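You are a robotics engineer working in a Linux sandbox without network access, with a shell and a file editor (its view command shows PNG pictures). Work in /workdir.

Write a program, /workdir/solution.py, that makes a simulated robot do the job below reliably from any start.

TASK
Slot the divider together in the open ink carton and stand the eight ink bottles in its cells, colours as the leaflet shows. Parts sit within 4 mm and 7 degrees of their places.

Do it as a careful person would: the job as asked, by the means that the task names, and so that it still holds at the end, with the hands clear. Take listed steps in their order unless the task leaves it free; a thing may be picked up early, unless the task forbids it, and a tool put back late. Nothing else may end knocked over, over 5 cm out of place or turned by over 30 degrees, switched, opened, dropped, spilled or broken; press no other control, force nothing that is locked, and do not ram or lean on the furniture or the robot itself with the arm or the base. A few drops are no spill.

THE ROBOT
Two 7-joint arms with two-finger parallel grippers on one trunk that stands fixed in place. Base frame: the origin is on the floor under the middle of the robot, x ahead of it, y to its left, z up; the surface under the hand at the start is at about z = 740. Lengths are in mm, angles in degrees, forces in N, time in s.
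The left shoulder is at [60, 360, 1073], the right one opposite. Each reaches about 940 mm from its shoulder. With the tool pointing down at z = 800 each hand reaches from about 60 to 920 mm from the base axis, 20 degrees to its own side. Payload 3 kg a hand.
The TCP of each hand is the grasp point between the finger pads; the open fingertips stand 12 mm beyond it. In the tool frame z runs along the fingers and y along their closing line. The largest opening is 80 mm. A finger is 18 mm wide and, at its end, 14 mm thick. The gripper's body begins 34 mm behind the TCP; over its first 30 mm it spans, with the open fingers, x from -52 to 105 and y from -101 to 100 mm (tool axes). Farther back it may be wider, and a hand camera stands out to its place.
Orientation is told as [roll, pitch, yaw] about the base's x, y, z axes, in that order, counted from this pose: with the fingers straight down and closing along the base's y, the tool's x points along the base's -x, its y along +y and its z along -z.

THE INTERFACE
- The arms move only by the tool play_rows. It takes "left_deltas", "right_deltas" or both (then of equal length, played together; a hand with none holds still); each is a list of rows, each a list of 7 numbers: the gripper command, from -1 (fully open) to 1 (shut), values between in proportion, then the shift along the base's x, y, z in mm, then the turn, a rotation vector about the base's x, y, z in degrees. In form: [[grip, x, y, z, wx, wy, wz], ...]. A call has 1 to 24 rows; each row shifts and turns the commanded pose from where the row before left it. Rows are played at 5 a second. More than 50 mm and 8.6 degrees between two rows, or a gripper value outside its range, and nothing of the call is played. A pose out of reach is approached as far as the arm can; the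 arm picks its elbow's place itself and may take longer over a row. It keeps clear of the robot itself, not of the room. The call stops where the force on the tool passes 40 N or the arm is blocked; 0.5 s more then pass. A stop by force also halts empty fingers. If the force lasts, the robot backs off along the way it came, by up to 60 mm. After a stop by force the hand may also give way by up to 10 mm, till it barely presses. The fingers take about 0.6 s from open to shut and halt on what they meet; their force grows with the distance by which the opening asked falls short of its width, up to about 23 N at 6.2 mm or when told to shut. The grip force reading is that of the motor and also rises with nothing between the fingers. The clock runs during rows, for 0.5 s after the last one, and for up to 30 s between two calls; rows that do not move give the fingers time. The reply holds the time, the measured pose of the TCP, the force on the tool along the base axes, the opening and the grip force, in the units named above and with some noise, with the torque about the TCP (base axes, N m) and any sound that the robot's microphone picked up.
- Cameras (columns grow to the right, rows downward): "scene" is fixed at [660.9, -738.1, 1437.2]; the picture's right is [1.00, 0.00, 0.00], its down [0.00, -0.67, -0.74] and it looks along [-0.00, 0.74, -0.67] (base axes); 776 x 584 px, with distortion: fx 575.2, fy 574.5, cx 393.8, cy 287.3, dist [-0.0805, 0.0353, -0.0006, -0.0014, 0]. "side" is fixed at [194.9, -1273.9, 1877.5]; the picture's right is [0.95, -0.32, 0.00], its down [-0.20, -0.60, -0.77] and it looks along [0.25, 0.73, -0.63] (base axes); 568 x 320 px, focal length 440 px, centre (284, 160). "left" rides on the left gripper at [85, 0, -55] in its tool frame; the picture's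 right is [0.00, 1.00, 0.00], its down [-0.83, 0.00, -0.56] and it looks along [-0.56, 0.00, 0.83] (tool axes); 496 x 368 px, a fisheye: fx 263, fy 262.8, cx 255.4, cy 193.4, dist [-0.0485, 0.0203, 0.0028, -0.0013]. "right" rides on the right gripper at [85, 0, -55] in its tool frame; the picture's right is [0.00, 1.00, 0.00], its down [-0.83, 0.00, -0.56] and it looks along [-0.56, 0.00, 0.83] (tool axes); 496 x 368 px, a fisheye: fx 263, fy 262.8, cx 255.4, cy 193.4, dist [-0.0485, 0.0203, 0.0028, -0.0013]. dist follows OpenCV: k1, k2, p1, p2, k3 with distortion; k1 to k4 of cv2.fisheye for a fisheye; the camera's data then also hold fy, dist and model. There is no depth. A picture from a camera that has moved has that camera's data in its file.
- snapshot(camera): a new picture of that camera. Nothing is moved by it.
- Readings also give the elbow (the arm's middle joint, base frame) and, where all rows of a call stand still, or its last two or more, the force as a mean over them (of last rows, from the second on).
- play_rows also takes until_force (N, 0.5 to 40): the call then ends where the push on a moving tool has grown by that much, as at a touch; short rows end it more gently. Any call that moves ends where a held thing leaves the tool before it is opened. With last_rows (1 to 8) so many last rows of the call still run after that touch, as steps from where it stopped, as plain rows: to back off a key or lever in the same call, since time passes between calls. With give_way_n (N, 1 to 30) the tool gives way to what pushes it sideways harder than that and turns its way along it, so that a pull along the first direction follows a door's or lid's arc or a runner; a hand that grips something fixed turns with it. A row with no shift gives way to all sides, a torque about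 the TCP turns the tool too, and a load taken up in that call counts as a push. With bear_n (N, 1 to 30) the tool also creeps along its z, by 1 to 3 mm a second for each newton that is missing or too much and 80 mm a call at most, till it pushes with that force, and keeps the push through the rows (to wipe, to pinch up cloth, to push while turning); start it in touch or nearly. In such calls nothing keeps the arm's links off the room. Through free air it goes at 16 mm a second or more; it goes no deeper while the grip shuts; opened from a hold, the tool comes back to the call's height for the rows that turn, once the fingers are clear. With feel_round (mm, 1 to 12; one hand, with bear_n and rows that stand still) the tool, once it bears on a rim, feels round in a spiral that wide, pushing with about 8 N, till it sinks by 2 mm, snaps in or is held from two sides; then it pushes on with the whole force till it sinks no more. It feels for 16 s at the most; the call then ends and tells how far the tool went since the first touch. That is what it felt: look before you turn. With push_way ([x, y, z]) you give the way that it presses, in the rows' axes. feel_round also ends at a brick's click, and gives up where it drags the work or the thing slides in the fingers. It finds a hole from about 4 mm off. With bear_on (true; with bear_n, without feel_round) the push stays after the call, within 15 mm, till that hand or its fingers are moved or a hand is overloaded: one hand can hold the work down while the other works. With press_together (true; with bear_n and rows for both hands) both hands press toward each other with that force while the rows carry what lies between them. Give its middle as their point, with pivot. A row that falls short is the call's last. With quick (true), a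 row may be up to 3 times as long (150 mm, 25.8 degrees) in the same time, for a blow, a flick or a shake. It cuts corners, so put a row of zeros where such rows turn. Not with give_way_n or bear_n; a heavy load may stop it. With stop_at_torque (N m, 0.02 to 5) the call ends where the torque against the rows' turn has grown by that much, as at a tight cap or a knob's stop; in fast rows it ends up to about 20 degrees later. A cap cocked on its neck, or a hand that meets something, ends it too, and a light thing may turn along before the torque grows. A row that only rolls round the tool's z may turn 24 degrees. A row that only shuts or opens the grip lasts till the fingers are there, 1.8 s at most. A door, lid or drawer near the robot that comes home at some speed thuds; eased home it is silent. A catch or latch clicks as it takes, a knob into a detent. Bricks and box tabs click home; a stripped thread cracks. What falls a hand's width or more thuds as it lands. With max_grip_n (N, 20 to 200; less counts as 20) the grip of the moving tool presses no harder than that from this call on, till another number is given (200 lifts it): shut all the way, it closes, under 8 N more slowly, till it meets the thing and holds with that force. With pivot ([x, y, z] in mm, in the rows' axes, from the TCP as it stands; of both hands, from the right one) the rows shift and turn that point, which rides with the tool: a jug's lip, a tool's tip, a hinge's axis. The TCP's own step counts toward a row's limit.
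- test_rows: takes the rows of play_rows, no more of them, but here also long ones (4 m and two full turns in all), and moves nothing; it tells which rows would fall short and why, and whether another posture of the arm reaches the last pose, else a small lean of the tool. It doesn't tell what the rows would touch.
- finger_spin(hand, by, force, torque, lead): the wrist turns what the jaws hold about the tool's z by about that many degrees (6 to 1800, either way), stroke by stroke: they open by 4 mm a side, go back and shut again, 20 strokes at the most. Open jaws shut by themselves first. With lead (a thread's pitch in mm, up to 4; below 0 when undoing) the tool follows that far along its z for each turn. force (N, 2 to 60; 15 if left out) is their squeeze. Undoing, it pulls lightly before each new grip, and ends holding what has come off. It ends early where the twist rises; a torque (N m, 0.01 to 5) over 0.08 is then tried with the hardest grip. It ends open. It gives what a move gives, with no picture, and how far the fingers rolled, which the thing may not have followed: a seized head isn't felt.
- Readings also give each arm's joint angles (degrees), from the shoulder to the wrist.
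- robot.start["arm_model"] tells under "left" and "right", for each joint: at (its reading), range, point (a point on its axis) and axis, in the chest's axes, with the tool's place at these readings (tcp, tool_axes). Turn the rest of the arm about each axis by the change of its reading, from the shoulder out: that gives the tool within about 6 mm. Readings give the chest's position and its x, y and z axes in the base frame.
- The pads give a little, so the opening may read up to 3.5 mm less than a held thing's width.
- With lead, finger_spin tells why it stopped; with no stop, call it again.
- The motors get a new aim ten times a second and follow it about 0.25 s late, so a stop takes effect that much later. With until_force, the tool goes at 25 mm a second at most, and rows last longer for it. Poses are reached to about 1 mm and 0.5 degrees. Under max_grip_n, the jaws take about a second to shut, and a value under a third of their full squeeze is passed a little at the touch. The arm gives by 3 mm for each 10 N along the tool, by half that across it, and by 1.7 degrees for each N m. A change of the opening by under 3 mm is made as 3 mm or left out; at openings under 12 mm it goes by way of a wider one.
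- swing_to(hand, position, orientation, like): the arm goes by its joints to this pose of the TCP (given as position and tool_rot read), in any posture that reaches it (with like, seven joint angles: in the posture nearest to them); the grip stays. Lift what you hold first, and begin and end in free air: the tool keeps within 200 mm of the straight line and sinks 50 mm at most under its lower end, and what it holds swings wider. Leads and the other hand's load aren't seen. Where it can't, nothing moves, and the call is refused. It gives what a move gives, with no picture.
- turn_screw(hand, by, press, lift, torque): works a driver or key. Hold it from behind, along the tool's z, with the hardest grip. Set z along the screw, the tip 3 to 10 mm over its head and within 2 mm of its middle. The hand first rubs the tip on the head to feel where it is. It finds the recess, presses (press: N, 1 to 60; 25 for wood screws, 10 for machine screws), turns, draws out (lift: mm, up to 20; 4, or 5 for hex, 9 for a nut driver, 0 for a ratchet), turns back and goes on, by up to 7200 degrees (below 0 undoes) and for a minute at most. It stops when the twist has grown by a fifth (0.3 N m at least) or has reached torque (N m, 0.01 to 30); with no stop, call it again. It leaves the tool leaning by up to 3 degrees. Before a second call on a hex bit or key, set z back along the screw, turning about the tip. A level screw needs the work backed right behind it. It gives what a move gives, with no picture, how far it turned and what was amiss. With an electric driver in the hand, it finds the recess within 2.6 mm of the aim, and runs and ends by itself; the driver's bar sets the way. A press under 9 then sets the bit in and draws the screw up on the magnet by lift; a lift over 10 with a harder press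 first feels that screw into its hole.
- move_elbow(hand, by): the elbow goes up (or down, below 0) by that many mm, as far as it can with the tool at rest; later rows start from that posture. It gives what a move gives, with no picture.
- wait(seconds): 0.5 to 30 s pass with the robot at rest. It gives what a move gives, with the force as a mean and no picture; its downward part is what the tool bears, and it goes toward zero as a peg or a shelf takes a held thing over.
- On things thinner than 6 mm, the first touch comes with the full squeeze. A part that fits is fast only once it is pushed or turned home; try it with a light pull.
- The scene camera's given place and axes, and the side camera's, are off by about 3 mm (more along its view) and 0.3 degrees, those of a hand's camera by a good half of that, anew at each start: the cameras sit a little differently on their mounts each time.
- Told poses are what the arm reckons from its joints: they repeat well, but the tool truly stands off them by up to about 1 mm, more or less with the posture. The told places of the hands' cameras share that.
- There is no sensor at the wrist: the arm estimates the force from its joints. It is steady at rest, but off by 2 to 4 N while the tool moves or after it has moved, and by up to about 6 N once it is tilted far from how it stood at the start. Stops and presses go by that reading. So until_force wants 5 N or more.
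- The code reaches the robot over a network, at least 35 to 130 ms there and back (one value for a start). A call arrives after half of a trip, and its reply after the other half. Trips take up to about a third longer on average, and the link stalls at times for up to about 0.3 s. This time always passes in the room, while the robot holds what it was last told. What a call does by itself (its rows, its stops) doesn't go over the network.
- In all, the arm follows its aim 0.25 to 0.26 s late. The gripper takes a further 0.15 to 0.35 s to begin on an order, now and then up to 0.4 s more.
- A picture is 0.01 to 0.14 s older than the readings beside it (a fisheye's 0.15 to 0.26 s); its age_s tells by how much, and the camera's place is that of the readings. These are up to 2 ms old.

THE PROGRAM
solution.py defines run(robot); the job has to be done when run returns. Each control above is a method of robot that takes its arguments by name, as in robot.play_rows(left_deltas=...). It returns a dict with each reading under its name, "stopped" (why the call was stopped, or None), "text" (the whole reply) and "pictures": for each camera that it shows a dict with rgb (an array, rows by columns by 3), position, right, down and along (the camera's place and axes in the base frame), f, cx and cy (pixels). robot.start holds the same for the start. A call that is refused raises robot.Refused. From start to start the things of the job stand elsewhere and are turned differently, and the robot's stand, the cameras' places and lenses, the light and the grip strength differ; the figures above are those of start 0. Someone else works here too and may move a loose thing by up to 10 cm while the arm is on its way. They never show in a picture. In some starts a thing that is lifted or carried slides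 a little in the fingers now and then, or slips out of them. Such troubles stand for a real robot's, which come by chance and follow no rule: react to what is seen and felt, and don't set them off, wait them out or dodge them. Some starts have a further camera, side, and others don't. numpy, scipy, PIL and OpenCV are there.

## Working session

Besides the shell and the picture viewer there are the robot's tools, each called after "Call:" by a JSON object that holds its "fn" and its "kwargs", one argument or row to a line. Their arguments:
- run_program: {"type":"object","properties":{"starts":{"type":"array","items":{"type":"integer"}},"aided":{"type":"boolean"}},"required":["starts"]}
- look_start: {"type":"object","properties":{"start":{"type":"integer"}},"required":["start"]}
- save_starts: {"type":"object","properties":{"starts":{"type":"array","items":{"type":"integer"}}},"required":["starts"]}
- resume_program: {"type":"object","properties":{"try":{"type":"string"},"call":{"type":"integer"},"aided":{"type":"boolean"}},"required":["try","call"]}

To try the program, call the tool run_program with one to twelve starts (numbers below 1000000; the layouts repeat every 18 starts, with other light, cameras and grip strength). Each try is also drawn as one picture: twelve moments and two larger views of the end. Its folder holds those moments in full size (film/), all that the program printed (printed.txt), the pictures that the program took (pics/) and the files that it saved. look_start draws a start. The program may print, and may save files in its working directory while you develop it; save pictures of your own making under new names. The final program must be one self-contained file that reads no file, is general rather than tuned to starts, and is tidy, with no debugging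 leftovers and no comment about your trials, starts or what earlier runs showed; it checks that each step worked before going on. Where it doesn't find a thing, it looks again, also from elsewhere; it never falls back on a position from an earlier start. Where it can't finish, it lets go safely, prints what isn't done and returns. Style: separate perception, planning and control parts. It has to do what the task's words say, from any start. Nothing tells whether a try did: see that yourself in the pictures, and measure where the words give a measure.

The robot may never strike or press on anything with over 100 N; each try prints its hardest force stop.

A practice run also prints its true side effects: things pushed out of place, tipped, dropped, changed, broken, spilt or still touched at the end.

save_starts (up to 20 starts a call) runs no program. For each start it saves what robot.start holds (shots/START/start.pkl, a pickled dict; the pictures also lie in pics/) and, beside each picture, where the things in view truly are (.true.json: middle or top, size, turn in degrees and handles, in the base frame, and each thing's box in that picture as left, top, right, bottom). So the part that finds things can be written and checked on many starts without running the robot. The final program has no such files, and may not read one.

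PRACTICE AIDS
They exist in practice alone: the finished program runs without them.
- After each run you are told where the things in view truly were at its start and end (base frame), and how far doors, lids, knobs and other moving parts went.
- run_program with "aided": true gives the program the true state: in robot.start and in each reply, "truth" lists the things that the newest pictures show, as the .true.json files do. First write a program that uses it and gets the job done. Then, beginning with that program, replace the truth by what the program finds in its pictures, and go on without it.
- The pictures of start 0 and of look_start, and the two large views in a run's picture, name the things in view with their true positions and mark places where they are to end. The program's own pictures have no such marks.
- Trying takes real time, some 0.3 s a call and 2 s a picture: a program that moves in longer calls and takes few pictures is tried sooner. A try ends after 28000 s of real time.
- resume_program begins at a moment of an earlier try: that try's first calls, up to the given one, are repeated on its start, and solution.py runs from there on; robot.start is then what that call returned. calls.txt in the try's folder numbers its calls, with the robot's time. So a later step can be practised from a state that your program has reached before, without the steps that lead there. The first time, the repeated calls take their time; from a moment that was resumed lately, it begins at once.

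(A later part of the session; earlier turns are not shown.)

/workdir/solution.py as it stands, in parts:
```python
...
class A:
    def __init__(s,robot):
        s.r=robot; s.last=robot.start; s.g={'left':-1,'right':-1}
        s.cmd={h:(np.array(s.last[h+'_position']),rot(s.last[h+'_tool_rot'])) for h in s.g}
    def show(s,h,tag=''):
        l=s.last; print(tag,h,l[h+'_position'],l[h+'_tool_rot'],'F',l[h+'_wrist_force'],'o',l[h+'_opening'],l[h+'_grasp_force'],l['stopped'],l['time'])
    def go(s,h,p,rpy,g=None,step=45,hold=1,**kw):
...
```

```bash
cd /workdir; df -h . | tail -1; mkdir -p src; cat > src/a_head.py <<'E'
import itertools
import math
from dataclasses import dataclass, replace

import cv2
import numpy as np
from scipy import ndimage
from scipy.spatial.transform import Rotation

TABLE = 740.0
CARTON = np.array([165.0, 85.0, 54.0])
WALL = 4.0
CELL = 40.0
STRIP_LONG, STRIP_SHORT, STRIP_HIGH, STRIP_THICK = 156.0, 76.0, 48.0, 3.0
RACK = np.array([110.0, 186.0, 22.0])
RACK_FLOOR, RACK_PITCH = 8.0, 50.0
BOTTLE_HIGH, BOTTLE_R, CAP_R = 86.0, 17.0, 12.0
LEAFLET_WIDE, LEAFLET_LONG, LEAFLET_DEEP, LEAFLET_LEAN = 420.0, 303.0, 193.0, 30.0
UP = np.array([0.0, 0.0, 1.0])


def unit(degrees):
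    return np.array([math.cos(math.radians(degrees)), math.sin(math.radians(degrees)), 0.0])


def wrap(degrees, period=360.0):
    return (degrees + period / 2) % period - period / 2


def turn_z(degrees):
    return np.column_stack([unit(degrees), unit(degrees + 90), UP])


@dataclass(frozen=True)
class Pose:
    position: np.ndarray
    yaw: float
    pitch: float = 0.0

    @property
    def axes(self):
        c, s = math.cos(math.radians(self.pitch)), math.sin(math.radians(self.pitch))
        return turn_z(self.yaw) @ np.array([[-c, 0, -s], [0, 1, 0], [s, 0, -c]])

    def shifted(self, by):
        return replace(self, position=self.position + by)

    def at_height(self, z):
        return self.shifted((z - self.position[2]) * UP)

    def drawn_back(self, by):
        return self.shifted(-by * self.axes[:, 2])

    def towards(self, other, share):
        return Pose(self.position + share * (other.position - self.position),
                    self.yaw + share * (other.yaw - self.yaw),
                    self.pitch + share * (other.pitch - self.pitch))
E
cat > tmp/aided_rest.py <<'E'

SHOULDER = {'left': np.array([60., 360, 1073]), 'right': np.array([60., -360, 1073])}
SIDE = {'left': 1, 'right': -1}

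def box_points(lo, hi, step):
    g = np.stack(np.meshgrid(*[np.linspace(a, b, int(np.ceil((b - a) / step)) + 1) for a, b in zip(lo, hi)], indexing='ij'), -1).reshape(-1, 3)
    return g[(np.isclose(g, lo) | np.isclose(g, hi)).any(1)]
BODY = np.vstack([box_points((-21, -101, -60), (21, 101, -34), 11), box_points((-32, -104, -112), (32, 104, -60), 30),
                  box_points((-54, -20, -84), (-26, 20, -43), 11), box_points((72, -15, -84), (112, 15, -48), 10),
                  box_points((-70, -70, -260), (70, 70, -120), 47)])
def finger_points(w):
    f = np.vstack([box_points((-9, 0, -4), (9, 14, 12), 6), box_points((-10, 7, -18), (10, 21, -4), 7), box_points((-11, 12, -34), (11, 26, -18), 8)]) + (0, w / 2, 0)
    return np.vstack([f, f * (1, -1, 1)])
def box_distance(P, centre, yaw, size):
    q = np.abs((P - centre) @ turn_z(yaw)) - np.array(size) / 2
    return np.linalg.norm(np.maximum(q, 0), axis=-1) + np.minimum(q.max(-1), 0)
def bottle_distance(P, foot):
    q = P - foot; r = np.hypot(q[:, 0], q[:, 1])
    def cyl(R, h):
        a, b = r - R, q[:, 2] - h
        return np.hypot(np.maximum(a, 0), np.maximum(b, 0)) + np.minimum(np.maximum(a, b), 0)
    return np.minimum(cyl(17, 62), cyl(12, 86))
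def leaflet_distance(P, c, yaw):
    q = (P - (c[0], c[1], TABLE)) @ turn_z(yaw); y = q[:, 1] + 96.5
    d = np.stack([np.abs(q[:, 0]) - 210, np.maximum(-y * .866 + q[:, 2] * .5, -y), q[:, 2] - 266], 1)
    return np.minimum(np.linalg.norm(np.maximum(d, 0), axis=1) + np.minimum(d.max(1), 0), 193 - y)
def clearance(pose, w, obs):
    P = np.vstack([BODY, finger_points(w)]) @ pose.axes.T + pose.position
    return min(f(P).min() for f in obs)
def stretch(hand, pose):
    z = pose.axes[:, 2]; d = SHOULDER[hand] - (pose.position - 207 * z); ax = d @ z
    return math.hypot(np.linalg.norm(d - ax * z) - 88, ax)
def natural(hand, pose):
    d = pose.position - SHOULDER[hand]; az = math.degrees(math.atan2(d[1], d[0]))
    mid = az - 45 * SIDE[hand]
    return replace(pose, yaw=mid + wrap(pose.yaw - mid)), wrap(pose.yaw - mid), wrap(pose.yaw - az)
def pose_cost(hand, pose, w, obs, lift):
    pose, j7, rel = natural(hand, pose)
    s = [stretch(hand, p) for p in (pose, pose.shifted(lift * UP))]
    if max(s) > 714 or min(s) < 215 or abs(j7) > 160: return None
    c = min(clearance(p, w, obs) for p in (pose, pose.shifted(20 * UP), pose.drawn_back(45)))
    if c < 2: return None
    return (max(0, max(s) - 690) * .5 + max(0, 260 - min(s)) * .2 + max(0, abs(j7) - 130) * .3 + abs(rel) * .02 + max(0, 15 - c) ** 2 * .15), pose, c

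class Arm:
    def __init__(s, robot, hand):
        s.robot, s.hand, s.grip, s.yaw = robot, hand, -1.0, 0.0; s.read(robot.start)
    def read(s, r):
        s.reply = r; h = s.hand
        s.position = np.array(r[h + '_position'], float)
        s.axes = Rotation.from_euler('xyz', r[h + '_tool_rot'], degrees=True).as_matrix() @ np.diag([-1., 1, -1])
        s.yaw += wrap(r[h + '_tool_rot'][2] - s.yaw); s.opening = r[h + '_opening']
        s.pose = Pose(s.position, s.yaw, r[h + '_tool_rot'][1])
    def move(s, *way, step=40, hold=1, **kw):
        rows, yaws = [], []; at, p, R = s.pose, s.position, s.axes
        for goal in way:
            n = max(1, math.ceil(np.linalg.norm(goal.position - at.position) / step), math.ceil(math.hypot(goal.yaw - at.yaw, goal.pitch - at.pitch) / 7.5))
            for i in range(1, n + 1):
                q = at.towards(goal, i / n)
                rows.append([s.grip, *(q.position - p), *Rotation.from_matrix(q.axes @ R.T).as_rotvec(degrees=True)]); p, R = q.position, q.axes; yaws.append(q.yaw)
            at = goal
        rows += [[s.grip] + [0] * 6] * hold; yaws += [at.yaw] * hold
        for i in range(0, len(rows), 24):
            r = s.robot.play_rows(**{s.hand + '_deltas': [[float(v) for v in x] for x in rows[i:i + 24]]}, **kw)
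            s.yaw = yaws[i:i + 24][-1]; s.read(r)
            extra = [l for l in r['text'].split('\n') if not l.startswith(('time', 'left_', 'right_', 'chest', 'left joints', 'right joints', 'stopped'))]
            if extra: print('   TEXT', extra)
            if r['stopped']:
                if 'changed by as much' not in r['stopped']: print('   STOP', r['stopped'], s.position, r['time'])
                return r['stopped']
        if np.linalg.norm(s.position - at.position) > 3: print('   SHORT', s.position, at)
    def settle(s, goal, tol=.5):
        e = []
        for _ in range(4):
            e.append(round(float(np.linalg.norm((s.position - goal.position)[:2])), 1))
            if e[-1] < tol: break
            s.move(goal)
        return e
    def set_opening(s, w):
        s.grip = 1 - w / 40; s.read(s.robot.play_rows(**{s.hand + '_deltas': [[s.grip] + [0] * 6]}))

import json
class Job:
    def __init__(s, robot):
        s.robot = robot; s.arms = {h: Arm(robot, h) for h in SIDE}; s.meta = []; s.T = []; s.active = None
        s.update(robot.start['truth'])
    def update(s, truth):
        for t in truth:
            same = [o for o in s.T if o['name'] == t['name']]
            n = 3 if 'short' in t['name'] else 2 if 'bottle' in t['name'] else 1
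            seen = [u for u in truth if u['name'] == t['name']]
            free = [o for o in same if o['centre'] == t['centre']] or [o for o in same if not any(np.linalg.norm(np.subtract(o['centre'], u['centre'])) < 3 for u in seen if u is not t)]
            free.sort(key=lambda o: np.linalg.norm(np.subtract(s.where(o), t['centre'])))
            if free and (len(same) >= n or np.linalg.norm(np.subtract(free[0]['centre'], t['centre'])) < 5):
                o = free[0]
                if not o.get('held') and (np.linalg.norm(np.subtract(o['centre'], t['centre'])) > 2.5 or abs(o['tilt'] - t['tilt']) > 2): print('   MOVED', o['name'], o['centre'], o['yaw'], '->', t['centre'], t['yaw'], 'tilt', t['tilt'])
                o.update(t)
            else: s.T.append(dict(t))
    def where(s, o): return s.arms[s.active].position - 30 * UP if o.get('held') else o['centre']
    def look(s, hand, tag):
        r = s.robot.snapshot(camera=hand); s.update(r['truth']); a = s.arms.get(hand)
        s.meta.append(dict(tag=tag, cam=hand, truth=r['truth'], **(dict(p=a.position.tolist(), R=a.axes.tolist(), opening=a.opening) if a else {})))
        json.dump(s.meta, open('meta.json', 'w'))
    def get(s, n): return [o for o in s.T if n in o['name']]
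    def obstacles(s, but):
        obs = [lambda P, o=o: bottle_distance(P, np.array(o['centre']) - 43 * UP) for o in s.get('bottle') if o is not but]
        obs += [lambda P, o=o: leaflet_distance(P, o['centre'], o['yaw']) for o in s.get('leaflet')]
        if 'bottle' in but['name']: obs += [lambda P, o=o: box_distance(P, o['centre'], o['yaw'], o['size']) for o in s.get('carton') + s.get('strip') ]
        else:
            obs += [lambda P, o=o: box_distance(P[:len(BODY)], o['centre'], o['yaw'], o['size']) for o in s.get('carton') + s.get('strip') ]
        return obs
    def use(s, hand):
        other = 'left' if hand == 'right' else 'right'
        if s.active != hand:
            a = s.arms[other]; a.move(a.pose.at_height(max(a.position[2], 960)), Pose(np.array([400, 560. * SIDE[other], 1040]), 20. * SIDE[other]))
        s.active = hand; return s.arms[hand]
    def plan(s, o, picks, places, w0, w1):
        obs = s.obstacles(o); best = None
        for hand in SIDE:
            for pitch in (0, 10, -10, 20, -20, 28, -28, 35):
                for key in picks:
                    A = [c for p in picks[key] if (c := pose_cost(hand, replace(p, pitch=pitch), w0, obs, 100))]
                    if not A: continue
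                    B = [c for p in places[key] if (c := pose_cost(hand, replace(p, pitch=pitch), w1, obs, 100))]
                    if not B: continue
                    a, b = min(A, key=lambda c: c[0]), min(B, key=lambda c: c[0])
                    c = a[0] + b[0] + abs(pitch) * .7 + (hand != s.active) * 2 + key[0] + max(0, -SIDE[hand] * a[1].position[1]) * .03
                    if best is None or c < best[0]: best = (c, hand, a[1], b[1], a[2], b[2])
                if best and best[1] == hand and best[0] < abs(pitch) * .7 + 7: break
        return best
    def transfer(s, o, cell, name):
        C = s.get('carton')[0]; bottle = 'bottle' in o['name']; long = 'long' in o['name']
        def target(): return np.array([*C['centre'][:2], TABLE + 4]) + turn_z(C['yaw']) @ (cell[0], cell[1], 0)
        for attempt in range(3):
            c0 = np.array(o['centre'], float)
            if o['tilt'] > 10: print('tilted, giving up', o); return False
            if bottle:
                picks = {(0,): [Pose(c0 + 36 * UP, y) for y in range(0, 360, 15)]}
                places = {(0,): [Pose(target() + 79 * UP, C['yaw'] + y) for y in range(0, 360, 15)]}
                w0, w1 = 46, 33
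            else:
                ty = C['yaw'] + (0 if long else 90); picks, places = {}, {}
                for h, hc in ((-2, 0), (2, 2), (5, 5)) if long else ((2, 0),):
                    for off in (0, 20, -20):
                        k = (hc + abs(off) * .3, h, off)
                        picks[k] = [Pose(c0 + (24 + h) * UP + off * unit(y), y) for y in (o['yaw'], o['yaw'] + 180)]
                        places[k] = [Pose(target() + (48 + h if long else 62) * UP + off * unit(y), y) for y in (ty, ty + 180)]
                w0, w1 = 24, 12
            plan = s.plan(o, picks, places, w0, w1)
            if not plan: print('NO PLAN', name); return False
            cost, hand, pick, place, ca, cb = plan; t0 = target(); y0 = C['yaw']
            print(f'{name}: {hand} cost {cost:.0f} pick {pick.position.round()} y{pick.yaw:.0f} p{pick.pitch} c{ca:.0f} place {place.position.round()} y{place.yaw:.0f} c{cb:.0f}')
            a = s.use(hand); a.grip = 1 - w0 / 40
            hover = pick.drawn_back(50); top = max(900, hover.position[2])
            a.move(a.pose.at_height(max(a.position[2], top)), hover.at_height(top), hover); s.look(hand, 'hover ' + o['name'])
            if np.linalg.norm(o['centre'] - c0) > 3: continue
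            a.move(pick, step=15); e = a.settle(pick, .8); s.look(hand, 'open ' + o['name'])
            if np.linalg.norm(o['centre'] - c0) > 3: a.move(hover); continue
            a.set_opening(0); s.look(hand, 'shut ' + o['name']); o['held'] = True
            def rel(): return (a.axes.T @ (o['centre'] - a.position)).round(1), o['tilt'], a.opening
            r0 = rel(); top = 922 if bottle else 900
            lost = a.move(pick.at_height(top), step=20) or a.move(place.at_height(top))
            s.look(hand, 'carry ' + o['name'] + (' lost' if lost else '')); r1 = rel()
            if lost or a.opening < 1:
                s.robot.wait(seconds=2); s.look(hand, 'lost'); s.look('scene', 'lost'); print('   LOST', o); o['held'] = False
                if o['tilt'] > 10: a.move(a.pose.at_height(1000)); s.look(hand, 'lost'); return False
                continue
            if np.linalg.norm(r1[0] - r0[0]) > 1.6 or r1[1] > 1: print('   SLID', r0, r1)
            def aim():
                y = place.yaw + wrap(C['yaw'] - y0); q = replace(place, yaw=y); d = q.axes @ r1[0]
                return replace(q, position=np.array([*(target() - d)[:2], place.position[2]]))
            mid = aim().at_height(TABLE + 54 + 8 + (79 if bottle else place.position[2] - 744 if long else 50))
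            a.move(aim().at_height(top), mid, step=20); s.look(hand, 'above ' + o['name']); r2 = rel()
            if np.linalg.norm(r1[0] - r2[0]) > 1.6 or r2[1] > 1: print('   SLID2', r1, r2); r1 = r2
            e2 = a.settle(aim().at_height(mid.position[2])); place = aim()
            st = a.move(place.shifted((5 if bottle or long else 0) * UP), step=4, until_force=9, hold=0)
            if not st and (bottle or long): st = a.move(place.shifted(-4 * UP), step=1.5, until_force=6, hold=0)
            print('   settle', e, e2, 'end dz', round(a.position[2] - place.position[2], 1), 'stopped', bool(st), 'lat', (a.position - place.position)[:2].round(1))
            s.look(hand, 'down ' + o['name'])
            a.set_opening(w1); a.move(a.pose.at_height(890 if bottle else 850), step=15); s.look(hand, 'after ' + o['name']); o['held'] = False
            print('   result', (turn_z(C['yaw']).T @ (o['centre'] - target())).round(1), o['tilt'])
            return True
    def run(s):
        for h, a in s.arms.items(): a.move(Pose(np.array([480, 230. * SIDE[h], 1080]), 0., 10.))
        for h in SIDE: s.look(h, 'survey')
        s.look('scene', 'survey')
        for h, a in s.arms.items(): a.move(Pose(np.array([620, 420. * SIDE[h], 1080]), -60. * SIDE[h], 10.)); s.look(h, 'survey')
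        L = s.get('leaflet')[0]; P = np.array([*L['centre'][:2], TABLE]) + turn_z(L['yaw']) @ (150, -96.5 + 35, 60)
        a = s.use('right'); q = Pose(P, L['yaw'] + 90, -15.); q = q.shifted(-unit(q.yaw) * 75 + UP * 110); a.move(q.at_height(1000), q); s.look('right', 'leaflet'); a.move(q.shifted((-80, 0, 60)))
        s.transfer(s.get('long')[0], (0, 0), 'long')
        for k, o in zip((0, 40, -40), s.get('short')): s.transfer(o, (k, 0), f'short{k}')
        done = []
        for y, row in ((20, 'green red blue black'), (-20, 'blue black green red')):
            for x, c in zip((-60, -20, 20, 60), row.split()):
                o = [o for o in s.get(c) if not any(o is d for d in done)][0]; done.append(o); s.transfer(o, (x, y), c)
        s.use('left' if s.active == 'right' else 'right')
def run(robot): Job(robot).run()
E
cat src/a_head.py tmp/aided_rest.py > solution.py
```

```text
/dev/vda        252G  1.5G   80G   2% /
```

Call:
{"fn": "run_program", "kwargs": {
  "starts": [0,1,2],
  "aided": true
}}

```text
start 0: the program crashed; ended at 9 s after 9 calls; force stops 0; side effects: none; picture: runs/007_start0/film.png
truly, at the start (base frame, mm): open ink carton middle [765.0, -24.0, 767.0], turned -1.0 degrees; long divider strip middle [679.0, 244.0, 772.0], turned -76.0 degrees; short divider strip middle [533.0, 207.0, 772.0], turned -76.0 degrees; short divider strip middle [582.0, 220.0, 772.0], turned -76.0 degrees; short divider strip middle [630.0, 232.0, 772.0], turned -76.0 degrees; black stencil ink bottle middle [693.0, -120.0, 783.0], turned 127.0 degrees; black stencil ink bottle middle [721.0, -358.0, 783.0], turned 25.0 degrees; blue stencil ink bottle middle [835.0, -258.0, 783.0], turned 118.0 degrees; blue stencil ink bottle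 middle [539.0, -132.0, 783.0], turned -143.0 degrees; red stencil ink bottle middle [628.0, 16.0, 783.0], turned 112.0 degrees; red stencil ink bottle middle [568.0, -399.0, 783.0], turned 51.0 degrees; green stencil ink bottle middle [658.0, -209.0, 783.0], turned -62.0 degrees; green stencil ink bottle middle [788.0, 66.0, 783.0], turned -59.0 degrees; strip rack middle [606.0, 226.0, 751.0], turned -76.0 degrees
truly, at the end (base frame, mm): open ink carton middle [765.0, -24.0, 767.0], turned -1.0 degrees; long divider strip middle [679.0, 244.0, 772.0], turned -76.0 degrees; short divider strip middle [533.0, 207.0, 772.0], turned -76.0 degrees; short divider strip middle [582.0, 220.0, 772.0], turned -76.0 degrees; short divider strip middle [630.0, 232.0, 772.0], turned -76.0 degrees; black stencil ink bottle middle [693.0, -120.0, 783.0], turned 127.0 degrees; black stencil ink bottle middle [721.0, -358.0, 783.0], turned 25.0 degrees; blue stencil ink bottle middle [835.0, -258.0, 783.0], turned 118.0 degrees; blue stencil ink bottle middle [539.0, -132.0, 783.0], turned -143.0 degrees; red stencil ink bottle middle [628.0, 16.0, 783.0], turned 112.0 degrees; red stencil ink bottle middle [568.0, -399.0, 783.0], turned 51.0 degrees; green stencil ink bottle middle [658.0, -209.0, 783.0], turned -62.0 degrees; green stencil ink bottle middle [788.0, 66.0, 783.0], turned -59.0 degrees; strip rack middle [606.0, 226.0, 751.0], turned -76.0 degrees
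Traceback (most recent call last):
  File "solution.py", line 254, in run
    def run(robot): Job(robot).run()
                    ~~~~~~~~~~~~~~^^
  File "solution.py", line 245, in run
    L = s.get('leaflet')[0]; P = np.array([*L['centre'][:2], TABLE]) + turn_z(L['yaw']) @ (150, -96.5 + 35, 60)
        ~~~~~~~~~~~~~~~~^^^
IndexError: list index out of range

start 1: the program ran to its end; ended at 284 s after 232 calls; force stops 0; side effects: none; picture: runs/007_start1/film.png
truly, at the start (base frame, mm): open ink carton middle [473.0, -111.0, 767.0], turned 48.0 degrees; long divider strip middle [763.0, 183.0, 772.0], turned -51.0 degrees; short divider strip middle [646.0, 89.0, 772.0], turned -51.0 degrees; short divider strip middle [685.0, 120.0, 772.0], turned -51.0 degrees; short divider strip middle [724.0, 152.0, 772.0], turned -51.0 degrees; black stencil ink bottle middle [769.0, -101.0, 783.0], turned -67.0 degrees; black stencil ink bottle middle [689.0, -394.0, 783.0], turned -158.0 degrees; blue stencil ink bottle middle [638.0, -245.0, 783.0], turned -8.0 degrees; blue stencil ink bottle middle [745.0, -183.0, 783.0], turned 90.0 degrees; red stencil ink bottle middle [650.0, -31.0, 783.0], turned -136.0 degrees; red stencil ink bottle middle [625.0, -105.0, 783.0], turned -161.0 degrees; green stencil ink bottle middle [622.0, -399.0, 783.0], turned -37.0 degrees; green stencil ink bottle middle [671.0, -178.0, 783.0], turned 25.0 degrees; strip rack middle [705.0, 136.0, 751.0], turned -51.0 degrees; ink pack leaflet middle [963.0, -143.0, 873.0], turned -92.0 degrees
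truly, at the end (base frame, mm): open ink carton middle [473.0, -113.0, 767.0], turned 48.0 degrees; long divider strip middle [473.0, -112.0, 768.0], turned -132.0 degrees; short divider strip middle [473.0, -113.0, 768.0], turned -42.0 degrees; short divider strip middle [500.0, -83.0, 768.0], turned -42.0 degrees; short divider strip middle [446.0, -142.0, 768.0], turned -42.0 degrees; black stencil ink bottle middle [498.0, -55.0, 787.0], turned -49.0 degrees; black stencil ink bottle middle [474.0, -141.0, 787.0], turned -155.0 degrees; blue stencil ink bottle middle [471.0, -85.0, 787.0], turned 9.0 degrees; blue stencil ink bottle middle [447.0, -171.0, 787.0], turned 34.0 degrees; red stencil ink bottle middle [445.0, -114.0, 787.0], turned -134.0 degrees; red stencil ink bottle middle [528.0, -81.0, 787.0], turned 172.0 degrees; green stencil ink bottle middle [419.0, -144.0, 787.0], turned -4.0 degrees; green stencil ink bottle middle [500.0, -111.0, 787.0], turned 14.0 degrees
long: left cost 4 pick [763. 183. 794.] y-51 p0 c32 place [ 473. -111.  790.] y-132 c30
   settle [0.1] [0.5, 0.6, 0.3] end dz 0.0 stopped True lat [-0.2 -0.3]
   result [ 0.1  1.4 24. ] 1
short0: left cost 1 pick [646.  89. 798.] y-51 p0 c36 place [ 473. -112.  806.] y-42 c46
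   settle [1.0, 0.6] [0.6, 0.3] end dz 0.8 stopped False lat [-0.5 -0.7]
   result [ 0.  0. 24.] 0
short40: left cost 1 pick [685. 120. 798.] y-51 p0 c36 place [499. -83. 806.] y-42 c46
   settle [0.3] [0.5, 0.3] end dz -1.1 stopped False lat [ 0.4 -0.2]
   result [-0.3  0.8 24. ] 0
short-40: left cost 1 pick [724. 151. 798.] y-51 p0 c36 place [ 446. -143.  806.] y-42 c46
   settle [0.6] [0.2] end dz 0.5 stopped False lat [ 0.2 -0.2]
   result [ 0.4  0.7 24. ] 0
green: right cost 2 pick [ 622. -399.  819.] y0 p0 c36 place [ 418. -144.  823.] y33 c17
   settle [0.9, 0.5] [0.7, 0.5, 0.3] end dz -0.7 stopped True lat [ 0.  -0.2]
   result [-0.6 -0.5 43. ] 0
red: right cost 0 pick [650. -31. 819.] y30 p0 c35 place [ 445. -114.  823.] y33 c14
   settle [0.5] [0.4] end dz -0.4 stopped True lat [0.  0.3]
   result [ 0.5  0.1 43. ] 0
blue: right cost 0 pick [ 638. -245.  819.] y15 p0 c28 place [472. -85. 823.] y33 c14
   settle [1.2, 0.6] [0.4] end dz -0.9 stopped True lat [0.2 0.1]
   result [-0.5  0.2 43. ] 0
black: right cost 0 pick [ 769. -101.  819.] y15 p0 c29 place [498. -55. 823.] y33 c15
   settle [0.0] [0.8, 0.6, 0.5, 0.7] end dz 0.1 stopped True lat [0.  0.4]
   result [-0.2  0.2 43. ] 0
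blue: right cost 1 pick [ 745. -183.  819.] y15 p0 c41 place [ 448. -171.  823.] y-42 c16
   settle [0.1] [0.4] end dz 0.0 stopped True lat [0.4 0.8]
   result [-0.5  0.5 43. ] 0
black: right cost 14 pick [ 689. -394.  819.] y0 p0 c107 place [ 474. -141.  823.] y3 c5
   settle [0.7] [0.1] end dz -0.4 stopped True lat [0.2 0.4]
   result [-0.1  0.5 43. ] 0
green: right cost 13 pick [ 671. -178.  819.] y15 p0 c27 place [ 501. -112.  823.] y3 c6
   settle [0.6] [0.2] end dz 0.0 stopped True lat [-0.  -0.1]
   result [-0.4  1.3 43. ] 0
red: right cost 14 pick [ 625. -105.  819.] y30 p0 c41 place [528. -82. 823.] y3 c6
   settle [0.3] [0.6, 0.7, 0.3] end dz -0.4 stopped True lat [0.1 0.3]
   result [ 0.6  0.5 43. ] 0

start 2: the program ran to its end; ended at 321 s after 244 calls; force stops 0; side effects: none; picture: runs/007_start2/film.png
truly, at the start (base frame, mm): open ink carton middle [569.0, 203.0, 767.0], turned -133.0 degrees; long divider strip middle [753.0, 369.0, 772.0], turned -106.0 degrees; short divider strip middle [610.0, 412.0, 772.0], turned -106.0 degrees; short divider strip middle [658.0, 398.0, 772.0], turned -106.0 degrees; short divider strip middle [705.0, 383.0, 772.0], turned -106.0 degrees; black stencil ink bottle middle [812.0, -256.0, 783.0], turned -149.0 degrees; black stencil ink bottle middle [682.0, -180.0, 783.0], turned 154.0 degrees; blue stencil ink bottle middle [593.0, 39.0, 783.0], turned 63.0 degrees; blue stencil ink bottle middle [710.0, 19.0, 783.0], turned -139.0 degrees; red stencil ink bottle middle [654.0, -94.0, 783.0], turned -176.0 degrees; red stencil ink bottle middle [707.0, 187.0, 783.0], turned -83.0 degrees; green stencil ink bottle middle [571.0, -291.0, 783.0], turned -67.0 degrees; green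 stencil ink bottle middle [723.0, -244.0, 783.0], turned 103.0 degrees; strip rack middle [682.0, 390.0, 751.0], turned -106.0 degrees; ink pack leaflet middle [921.0, 83.0, 873.0], turned -86.0 degrees
truly, at the end (base frame, mm): open ink carton middle [568.0, 203.0, 767.0], turned -132.0 degrees; long divider strip middle [569.0, 203.0, 768.0], turned -132.0 degrees; short divider strip middle [568.0, 203.0, 768.0], turned 138.0 degrees; short divider strip middle [542.0, 174.0, 768.0], turned 138.0 degrees; short divider strip middle [595.0, 232.0, 768.0], turned 138.0 degrees; black stencil ink bottle middle [543.0, 145.0, 787.0], turned -117.0 degrees; black stencil ink bottle middle [567.0, 231.0, 787.0], turned -128.0 degrees; blue stencil ink bottle middle [569.0, 174.0, 787.0], turned 81.0 degrees; blue stencil ink bottle middle [593.0, 260.0, 787.0], turned -150.0 degrees; red stencil ink bottle middle [597.0, 204.0, 787.0], turned -159.0 degrees; red stencil ink bottle middle [513.0, 171.0, 787.0], turned -155.0 degrees; green stencil ink bottle middle [624.0, 234.0, 787.0], turned -32.0 degrees; green stencil ink bottle middle [539.0, 202.0, 787.0], turned -179.0 degrees; strip rack middle [681.0, 391.0, 751.0], turned -106.0 degrees
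long: left cost 5 pick [753. 369. 794.] y74 p0 c32 place [569. 203. 790.] y47 c30
   settle [0.7] [1.2, 0.3] end dz -0.2 stopped True lat [ 0.  -0.4]
   result [ 0.   1.4 24. ] 0
short0: left cost 2 pick [609. 412. 798.] y74 p0 c36 place [568. 203. 806.] y-43 c46
   settle [0.3] [0.7, 0.8, 0.4] end dz -0.1 stopped False lat [-0.3  0.4]
   result [ 0.7  0.7 24. ] 0
short40: left cost 2 pick [657. 398. 798.] y74 p0 c36 place [541. 174. 806.] y-43 c46
   settle [0.4] [0.7, 0.3] end dz -0.8 stopped False lat [-0.  -0.3]
   result [ 0.4  0.7 24. ] 0
short-40: left cost 2 pick [705. 384. 798.] y74 p0 c36 place [595. 232. 806.] y-43 c46
   settle [0.5] [0.4] end dz 0.3 stopped False lat [ 0.1 -0.2]
   result [ 0.4  0.7 24. ] 0
green: right cost 14 pick [ 571. -291.  819.] y15 p-10 c105 place [623. 234. 823.] y48 c16
   settle [0.5] [0.5, 0.7, 0.8, 0.8] end dz 0.4 stopped True lat [0.2 0.2]
   result [ 0.2  0.1 43. ] 0
red: right cost 2 pick [654. -94. 819.] y30 p0 c27 place [596. 204. 823.] y48 c17
   settle [0.6] [0.3] end dz 0.1 stopped True lat [-0.  -0.4]
   result [-0.1  0.9 43. ] 0
blue: right cost 1 pick [593.  39. 819.] y30 p0 c53 place [569. 175. 823.] y48 c17
   settle [1.8, 0.5] [0.5, 0.9, 0.4] end dz 0.2 stopped True lat [ 0.1 -0.4]
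   result [ 0.9  0.1 43. ] 0
black: right cost 0 pick [ 812. -256.  819.] y15 p0 c42 place [543. 145. 823.] y48 c17
   settle [1.0, 1.0, 0.6] [0.6, 0.3] end dz 0.8 stopped True lat [-0.1  0.2]
   result [-0.2  0.2 43. ] 0
blue: left cost 3 pick [710.  19. 819.] y-30 p0 c72 place [593. 261. 823.] y-42 c17
   settle [0.7] [0.6, 0.6, 0.7, 0.3] end dz 0.8 stopped True lat [ 0.9 -0.8]
   result [ 1.6 -0.3 43. ] 0
black: right cost 19 pick [ 682. -180.  819.] y15 p0 c18 place [567. 231. 823.] y93 c5
   settle [0.9, 0.1] [0.2] end dz 0.4 stopped True lat [0.2 0.2]
   result [-0.1  0.5 43. ] 0
green: right cost 15 pick [ 723. -244.  819.] y15 p0 c145 place [540. 202. 823.] y93 c5
   settle [0.3] [0.8, 0.6, 0.6, 0.5] end dz 0.5 stopped True lat [-0.2  0.1]
   result [ 0.1 -0.9 43. ] 0
red: left cost 17 pick [707. 187. 819.] y-15 p0 c37 place [513. 172. 823.] y-87 c6
   settle [1.2, 0.5] [0.5, 0.4] end dz -0.8 stopped True lat [-0.3 -0. ]
   result [ 0.6  0.5 43. ] 0
```

```bash
cd /workdir; python3 - <<'E'
s=open('tmp/aided_rest.py').read()
s=s.replace("import json\n","import json\ndef print(*a):\n    open('log.txt','a').write(' '.join(map(str,a))+'\\n')\n")
s=s.replace("        L = s.get('leaflet')[0];","""        for y in (-100, 100, -200):
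            if not s.get('leaflet'): a = s.use('right'); a.move(Pose(np.array([600., y, 1030]), 0., -25.)); s.look('right', 'survey')
        L = s.get('leaflet')[0];""")
open('tmp/aided_rest.py','w').write(s)
E
cat src/a_head.py tmp/aided_rest.py > solution.py; ls runs/007_start1; du -sh runs/007_start1
```

```text
calls.txt
film
film.png
meta.json
pics
printed.txt
solution.py
26M	runs/007_start1
```

Call:
{"fn": "run_program", "kwargs": {
  "starts": [0,3,4,5,6,7,8,9],
  "aided": true
}}

```text
start 0: the program crashed; ended at 19 s after 16 calls; force stops 0; side effects: none; picture: runs/008_start0/film.png
truly, at the start (base frame, mm): open ink carton middle [765.0, -24.0, 767.0], turned -1.0 degrees; long divider strip middle [679.0, 244.0, 772.0], turned -76.0 degrees; short divider strip middle [533.0, 207.0, 772.0], turned -76.0 degrees; short divider strip middle [582.0, 220.0, 772.0], turned -76.0 degrees; short divider strip middle [630.0, 232.0, 772.0], turned -76.0 degrees; black stencil ink bottle middle [693.0, -120.0, 783.0], turned 127.0 degrees; black stencil ink bottle middle [721.0, -358.0, 783.0], turned 25.0 degrees; blue stencil ink bottle middle [835.0, -258.0, 783.0], turned 118.0 degrees; blue stencil ink bottle middle [539.0, -132.0, 783.0], turned -143.0 degrees; red stencil ink bottle middle [628.0, 16.0, 783.0], turned 112.0 degrees; red stencil ink bottle middle [568.0, -399.0, 783.0], turned 51.0 degrees; green stencil ink bottle middle [658.0, -209.0, 783.0], turned -62.0 degrees; green stencil ink bottle middle [788.0, 66.0, 783.0], turned -59.0 degrees; strip rack middle [606.0, 226.0, 751.0], turned -76.0 degrees
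truly, at the end (base frame, mm): open ink carton middle [765.0, -24.0, 767.0], turned -1.0 degrees; long divider strip middle [679.0, 244.0, 772.0], turned -76.0 degrees; short divider strip middle [533.0, 207.0, 772.0], turned -76.0 degrees; short divider strip middle [582.0, 220.0, 772.0], turned -76.0 degrees; short divider strip middle [630.0, 232.0, 772.0], turned -76.0 degrees; black stencil ink bottle middle [693.0, -120.0, 783.0], turned 127.0 degrees; black stencil ink bottle middle [721.0, -358.0, 783.0], turned 25.0 degrees; blue stencil ink bottle middle [835.0, -258.0, 783.0], turned 118.0 degrees; blue stencil ink bottle middle [539.0, -132.0, 783.0], turned -143.0 degrees; red stencil ink bottle middle [628.0, 16.0, 783.0], turned 112.0 degrees; red stencil ink bottle middle [568.0, -399.0, 783.0], turned 51.0 degrees; green stencil ink bottle middle [658.0, -209.0, 783.0], turned -62.0 degrees; green stencil ink bottle middle [788.0, 66.0, 783.0], turned -59.0 degrees
Traceback (most recent call last):
  File "solution.py", line 258, in run
    def run(robot): Job(robot).run()
                    ~~~~~~~~~~~~~~^^
  File "solution.py", line 249, in run
    L = s.get('leaflet')[0]; P = np.array([*L['centre'][:2], TABLE]) + turn_z(L['yaw']) @ (150, -96.5 + 35, 60)
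        ~~~~~~~~~~~~~~~~^^^
IndexError: list index out of range

start 3: the program ran to its end; ended at 289 s after 221 calls; force stops 0; side effects: none; picture: runs/008_start3/film.png
truly, at the start (base frame, mm): open ink carton middle [560.0, -27.0, 767.0], turned 20.0 degrees; long divider strip middle [618.0, 306.0, 772.0], turned -73.0 degrees; short divider strip middle [474.0, 262.0, 772.0], turned -73.0 degrees; short divider strip middle [522.0, 276.0, 772.0], turned -73.0 degrees; short divider strip middle [570.0, 291.0, 772.0], turned -73.0 degrees; black stencil ink bottle middle [632.0, -412.0, 783.0], turned 126.0 degrees; black stencil ink bottle middle [466.0, -214.0, 783.0], turned -134.0 degrees; blue stencil ink bottle middle [560.0, -132.0, 783.0], turned 164.0 degrees; blue stencil ink bottle middle [446.0, -139.0, 783.0], turned -122.0 degrees; red stencil ink bottle middle [759.0, -23.0, 783.0], turned -139.0 degrees; red stencil ink bottle middle [720.0, -105.0, 783.0], turned -117.0 degrees; green stencil ink bottle middle [775.0, -304.0, 783.0], turned 97.0 degrees; green stencil ink bottle middle [350.0, -161.0, 783.0], turned -115.0 degrees; strip rack middle [546.0, 284.0, 751.0], turned -73.0 degrees; ink pack leaflet middle [912.0, -29.0, 873.0], turned -90.0 degrees
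truly, at the end (base frame, mm): open ink carton middle [561.0, -26.0, 767.0], turned 20.0 degrees; long divider strip middle [561.0, -26.0, 768.0], turned 20.0 degrees; short divider strip middle [560.0, -26.0, 768.0], turned -70.0 degrees; short divider strip middle [598.0, -12.0, 768.0], turned -70.0 degrees; short divider strip middle [523.0, -40.0, 768.0], turned -70.0 degrees; black stencil ink bottle middle [610.0, 14.0, 787.0], turned 161.0 degrees; black stencil ink bottle middle [548.0, -52.0, 787.0], turned -83.0 degrees; blue stencil ink bottle middle [572.0, 0.0, 787.0], turned 169.0 degrees; blue stencil ink bottle middle [511.0, -65.0, 787.0], turned -56.0 degrees; red stencil ink bottle middle [534.0, -13.0, 787.0], turned -134.0 degrees; red stencil ink bottle middle [624.0, -24.0, 787.0], turned -67.0 degrees; green stencil ink bottle middle [496.0, -27.0, 787.0], turned 133.0 degrees; green stencil ink bottle middle [586.0, -39.0, 787.0], turned -81.0 degrees; strip rack middle [546.0, 284.0, 751.0], turned -73.0 degrees

start 4: the program ran to its end; ended at 334 s after 236 calls; force stops 0; side effects: none; picture: runs/008_start4/film.png
truly, at the start (base frame, mm): open ink carton middle [719.0, 61.0, 767.0], turned 86.0 degrees; long divider strip middle [599.0, 218.0, 772.0], turned -93.0 degrees; short divider strip middle [450.0, 225.0, 772.0], turned -93.0 degrees; short divider strip middle [499.0, 222.0, 772.0], turned -93.0 degrees; short divider strip middle [549.0, 220.0, 772.0], turned -93.0 degrees; black stencil ink bottle middle [478.0, -72.0, 783.0], turned 38.0 degrees; black stencil ink bottle middle [625.0, -147.0, 783.0], turned -1.0 degrees; blue stencil ink bottle middle [593.0, -270.0, 783.0], turned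 -79.0 degrees; blue stencil ink bottle middle [802.0, -373.0, 783.0], turned 150.0 degrees; red stencil ink bottle middle [627.0, -44.0, 783.0], turned 3.0 degrees; red stencil ink bottle middle [708.0, -292.0, 783.0], turned -34.0 degrees; green stencil ink bottle middle [538.0, -516.0, 783.0], turned 111.0 degrees; green stencil ink bottle middle [422.0, -255.0, 783.0], turned -80.0 degrees; strip rack middle [524.0, 221.0, 751.0], turned -93.0 degrees; ink pack leaflet middle [908.0, -3.0, 873.0], turned -90.0 degrees
truly, at the end (base frame, mm): open ink carton middle [720.0, 61.0, 767.0], turned 86.0 degrees; long divider strip middle [720.0, 61.0, 768.0], turned -94.0 degrees; short divider strip middle [720.0, 61.0, 768.0], turned -4.0 degrees; short divider strip middle [723.0, 101.0, 768.0], turned -4.0 degrees; short divider strip middle [718.0, 22.0, 768.0], turned -4.0 degrees; black stencil ink bottle middle [705.0, 123.0, 787.0], turned 4.0 degrees; black stencil ink bottle middle [739.0, 40.0, 787.0], turned 25.0 degrees; blue stencil ink bottle middle [702.0, 82.0, 787.0], turned -25.0 degrees; blue stencil ink bottle middle [736.0, 0.0, 787.0], turned 146.0 degrees; red stencil ink bottle middle [698.0, 43.0, 787.0], turned 43.0 degrees; red stencil ink bottle middle [744.0, 119.0, 787.0], turned 7.0 degrees; green stencil ink bottle middle [696.0, 3.0, 787.0], turned 150.0 degrees; green stencil ink bottle middle [741.0, 80.0, 787.0], turned -68.0 degrees

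start 5: the program ran to its end; ended at 288 s after 237 calls; force stops 0; side effects: none; picture: runs/008_start5/film.png
truly, at the start (base frame, mm): open ink carton middle [417.0, -261.0, 767.0], turned 146.0 degrees; long divider strip middle [640.0, 144.0, 772.0], turned -100.0 degrees; short divider strip middle [492.0, 169.0, 772.0], turned -100.0 degrees; short divider strip middle [541.0, 161.0, 772.0], turned -100.0 degrees; short divider strip middle [590.0, 152.0, 772.0], turned -100.0 degrees; black stencil ink bottle middle [658.0, -327.0, 783.0], turned 26.0 degrees; black stencil ink bottle middle [449.0, -89.0, 783.0], turned -53.0 degrees; blue stencil ink bottle middle [695.0, -86.0, 783.0], turned -174.0 degrees; blue stencil ink bottle middle [555.0, -360.0, 783.0], turned -142.0 degrees; red stencil ink bottle middle [629.0, -125.0, 783.0], turned -149.0 degrees; red stencil ink bottle middle [547.0, -447.0, 783.0], turned 26.0 degrees; green stencil ink bottle middle [719.0, -499.0, 783.0], turned -134.0 degrees; green stencil ink bottle middle [534.0, 30.0, 783.0], turned -9.0 degrees; strip rack middle [566.0, 157.0, 751.0], turned -100.0 degrees
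truly, at the end (base frame, mm): open ink carton middle [416.0, -260.0, 767.0], turned 146.0 degrees; long divider strip middle [416.0, -260.0, 768.0], turned -34.0 degrees; short divider strip middle [416.0, -260.0, 768.0], turned -124.0 degrees; short divider strip middle [383.0, -237.0, 768.0], turned -124.0 degrees; short divider strip middle [449.0, -282.0, 768.0], turned -125.0 degrees; black stencil ink bottle middle [355.0, -243.0, 787.0], turned 7.0 degrees; black stencil ink bottle middle [445.0, -255.0, 787.0], turned -72.0 degrees; blue stencil ink bottle middle [389.0, -265.0, 787.0], turned 137.0 degrees; blue stencil ink bottle middle [477.0, -277.0, 787.0], turned -101.0 degrees; red stencil ink bottle middle [421.0, -286.0, 787.0], turned 176.0 degrees; red stencil ink bottle middle [378.0, -210.0, 787.0], turned 52.0 degrees; green stencil ink bottle middle [455.0, -310.0, 787.0], turned -108.0 degrees; green stencil ink bottle middle [411.0, -232.0, 787.0], turned -43.0 degrees

start 6: the program ran to its end; ended at 303 s after 237 calls; force stops 0; side effects: none; picture: runs/008_start6/film.png
truly, at the start (base frame, mm): open ink carton middle [444.0, 21.0, 767.0], turned 1.0 degrees; long divider strip middle [663.0, 262.0, 772.0], turned -65.0 degrees; short divider strip middle [527.0, 198.0, 772.0], turned -65.0 degrees; short divider strip middle [573.0, 219.0, 772.0], turned -65.0 degrees; short divider strip middle [618.0, 241.0, 772.0], turned -65.0 degrees; black stencil ink bottle middle [714.0, -290.0, 783.0], turned -161.0 degrees; black stencil ink bottle middle [755.0, -32.0, 783.0], turned -121.0 degrees; blue stencil ink bottle middle [670.0, -398.0, 783.0], turned 32.0 degrees; blue stencil ink bottle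 middle [744.0, -454.0, 783.0], turned 30.0 degrees; red stencil ink bottle middle [699.0, 45.0, 783.0], turned 140.0 degrees; red stencil ink bottle middle [452.0, -104.0, 783.0], turned -169.0 degrees; green stencil ink bottle middle [378.0, -173.0, 783.0], turned -76.0 degrees; green stencil ink bottle middle [632.0, 31.0, 783.0], turned -103.0 degrees; strip rack middle [595.0, 230.0, 751.0], turned -65.0 degrees
truly, at the end (base frame, mm): open ink carton middle [445.0, 21.0, 767.0], turned 1.0 degrees; long divider strip middle [445.0, 21.0, 768.0], turned 1.0 degrees; short divider strip middle [445.0, 21.0, 768.0], turned -88.0 degrees; short divider strip middle [485.0, 21.0, 768.0], turned -89.0 degrees; short divider strip middle [405.0, 21.0, 768.0], turned -89.0 degrees; black stencil ink bottle middle [505.0, 42.0, 787.0], turned -145.0 degrees; black stencil ink bottle middle [425.0, 2.0, 787.0], turned -105.0 degrees; blue stencil ink bottle middle [464.0, 42.0, 787.0], turned 49.0 degrees; blue stencil ink bottle middle [385.0, 0.0, 787.0], turned 121.0 degrees; red stencil ink bottle middle [424.0, 42.0, 787.0], turned 111.0 degrees; red stencil ink bottle middle [506.0, 3.0, 787.0], turned -153.0 degrees; green stencil ink bottle middle [386.0, 41.0, 787.0], turned -60.0 degrees; green stencil ink bottle middle [466.0, 1.0, 787.0], turned -118.0 degrees

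start 7: the program ran to its end; ended at 318 s after 237 calls; force stops 0; side effects: none; picture: runs/008_start7/film.png
truly, at the start (base frame, mm): open ink carton middle [437.0, -46.0, 767.0], turned -92.0 degrees; long divider strip middle [713.0, 259.0, 772.0], turned -94.0 degrees; short divider strip middle [564.0, 269.0, 772.0], turned -94.0 degrees; short divider strip middle [614.0, 266.0, 772.0], turned -94.0 degrees; short divider strip middle [663.0, 262.0, 772.0], turned -94.0 degrees; black stencil ink bottle middle [351.0, -268.0, 783.0], turned -119.0 degrees; black stencil ink bottle middle [608.0, 43.0, 783.0], turned -135.0 degrees; blue stencil ink bottle middle [665.0, -123.0, 783.0], turned -152.0 degrees; blue stencil ink bottle middle [669.0, -202.0, 783.0], turned -142.0 degrees; red stencil ink bottle middle [683.0, -280.0, 783.0], turned -156.0 degrees; red stencil ink bottle middle [810.0, -331.0, 783.0], turned -133.0 degrees; green stencil ink bottle middle [612.0, -472.0, 783.0], turned -48.0 degrees; green stencil ink bottle middle [647.0, 137.0, 783.0], turned 84.0 degrees; strip rack middle [638.0, 264.0, 751.0], turned -94.0 degrees; ink pack leaflet middle [872.0, 83.0, 873.0], turned -85.0 degrees
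truly, at the end (base frame, mm): open ink carton middle [437.0, -46.0, 767.0], turned -92.0 degrees; long divider strip middle [437.0, -46.0, 768.0], turned -92.0 degrees; short divider strip middle [437.0, -46.0, 768.0], turned -2.0 degrees; short divider strip middle [436.0, -86.0, 768.0], turned -2.0 degrees; short divider strip middle [438.0, -6.0, 768.0], turned -1.0 degrees; black stencil ink bottle middle [455.0, -108.0, 787.0], turned -61.0 degrees; black stencil ink bottle middle [418.0, -25.0, 787.0], turned -122.0 degrees; blue stencil ink bottle middle [456.0, -67.0, 787.0], turned -95.0 degrees; blue stencil ink bottle middle [419.0, 15.0, 787.0], turned -159.0 degrees; red stencil ink bottle middle [458.0, -27.0, 787.0], turned -83.0 degrees; red stencil ink bottle middle [414.0, -105.0, 787.0], turned -90.0 degrees; green stencil ink bottle middle [459.0, 14.0, 787.0], turned 9.0 degrees; green stencil ink bottle middle [416.0, -67.0, 787.0], turned 53.0 degrees

start 8: the program ran to its end; ended at 287 s after 226 calls; force stops 0; side effects: none; picture: runs/008_start8/film.png
truly, at the start (base frame, mm): open ink carton middle [565.0, 44.0, 767.0], turned -113.0 degrees; long divider strip middle [589.0, 236.0, 772.0], turned -85.0 degrees; short divider strip middle [440.0, 224.0, 772.0], turned -85.0 degrees; short divider strip middle [490.0, 228.0, 772.0], turned -85.0 degrees; short divider strip middle [539.0, 232.0, 772.0], turned -85.0 degrees; black stencil ink bottle middle [748.0, -420.0, 783.0], turned -7.0 degrees; black stencil ink bottle middle [483.0, -136.0, 783.0], turned 102.0 degrees; blue stencil ink bottle middle [603.0, -477.0, 783.0], turned 73.0 degrees; blue stencil ink bottle middle [566.0, -107.0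, 783.0], turned 101.0 degrees; red stencil ink bottle middle [643.0, -224.0, 783.0], turned 92.0 degrees; red stencil ink bottle middle [724.0, -351.0, 783.0], turned -70.0 degrees; green stencil ink bottle middle [373.0, -189.0, 783.0], turned -88.0 degrees; green stencil ink bottle middle [583.0, -231.0, 783.0], turned 16.0 degrees; strip rack middle [514.0, 230.0, 751.0], turned -85.0 degrees
truly, at the end (base frame, mm): open ink carton middle [565.0, 43.0, 767.0], turned -113.0 degrees; long divider strip middle [565.0, 43.0, 768.0], turned -113.0 degrees; short divider strip middle [565.0, 43.0, 768.0], turned -23.0 degrees; short divider strip middle [549.0, 6.0, 768.0], turned -23.0 degrees; short divider strip middle [581.0, 80.0, 768.0], turned -23.0 degrees; black stencil ink bottle middle [559.0, -20.0, 787.0], turned 58.0 degrees; black stencil ink bottle middle [555.0, 70.0, 787.0], turned 95.0 degrees; blue stencil ink bottle middle [576.0, 16.0, 787.0], turned 140.0 degrees; blue stencil ink bottle middle [571.0, 105.0, 787.0], turned 48.0 degrees; red stencil ink bottle middle [592.0, 54.0, 787.0], turned 131.0 degrees; red stencil ink bottle middle [523.0, -5.0, 787.0], turned -48.0 degrees; green stencil ink bottle middle [608.0, 91.0, 787.0], turned -81.0 degrees; green stencil ink bottle middle [539.0, 32.0, 787.0], turned 24.0 degrees

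start 9: the program ran to its end; ended at 313 s after 249 calls; force stops 0; side effects: none; picture: runs/008_start9/film.png
truly, at the start (base frame, mm): open ink carton middle [504.0, 128.0, 767.0], turned -61.0 degrees; long divider strip middle [681.0, 300.0, 772.0], turned -109.0 degrees; short divider strip middle [539.0, 349.0, 772.0], turned -109.0 degrees; short divider strip middle [587.0, 332.0, 772.0], turned -109.0 degrees; short divider strip middle [634.0, 316.0, 772.0], turned -109.0 degrees; black stencil ink bottle middle [611.0, -44.0, 783.0], turned -87.0 degrees; black stencil ink bottle middle [443.0, -302.0, 783.0], turned -158.0 degrees; blue stencil ink bottle middle [685.0, -111.0, 783.0], turned 140.0 degrees; blue stencil ink bottle middle [386.0, -146.0, 783.0], turned -106.0 degrees; red stencil ink bottle middle [739.0, -13.0, 783.0], turned 35.0 degrees; red stencil ink bottle middle [602.0, -169.0, 783.0], turned 132.0 degrees; green stencil ink bottle middle [699.0, -175.0, 783.0], turned 97.0 degrees; green stencil ink bottle middle [489.0, -103.0, 783.0], turned -118.0 degrees; strip rack middle [610.0, 324.0, 751.0], turned -109.0 degrees; ink pack leaflet middle [915.0, 79.0, 873.0], turned -84.0 degrees
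truly, at the end (base frame, mm): open ink carton middle [504.0, 128.0, 767.0], turned -61.0 degrees; long divider strip middle [504.0, 128.0, 768.0], turned 119.0 degrees; short divider strip middle [504.0, 129.0, 768.0], turned -151.0 degrees; short divider strip middle [524.0, 94.0, 768.0], turned -151.0 degrees; short divider strip middle [485.0, 163.0, 768.0], turned -151.0 degrees; black stencil ink bottle middle [551.0, 86.0, 787.0], turned -14.0 degrees; black stencil ink bottle middle [477.0, 136.0, 787.0], turned -98.0 degrees; blue stencil ink bottle middle [531.0, 120.0, 787.0], turned -131.0 degrees; blue stencil ink bottle middle [457.0, 172.0, 787.0], turned -107.0 degrees; red stencil ink bottle middle [512.0, 156.0, 787.0], turned 110.0 degrees; red stencil ink bottle middle [516.0, 66.0, 787.0], turned -168.0 degrees; green stencil ink bottle middle [493.0, 190.0, 787.0], turned 111.0 degrees; green stencil ink bottle middle [496.0, 101.0, 787.0], turned -74.0 degrees; strip rack middle [610.0, 324.0, 751.0], turned -109.0 degrees
```

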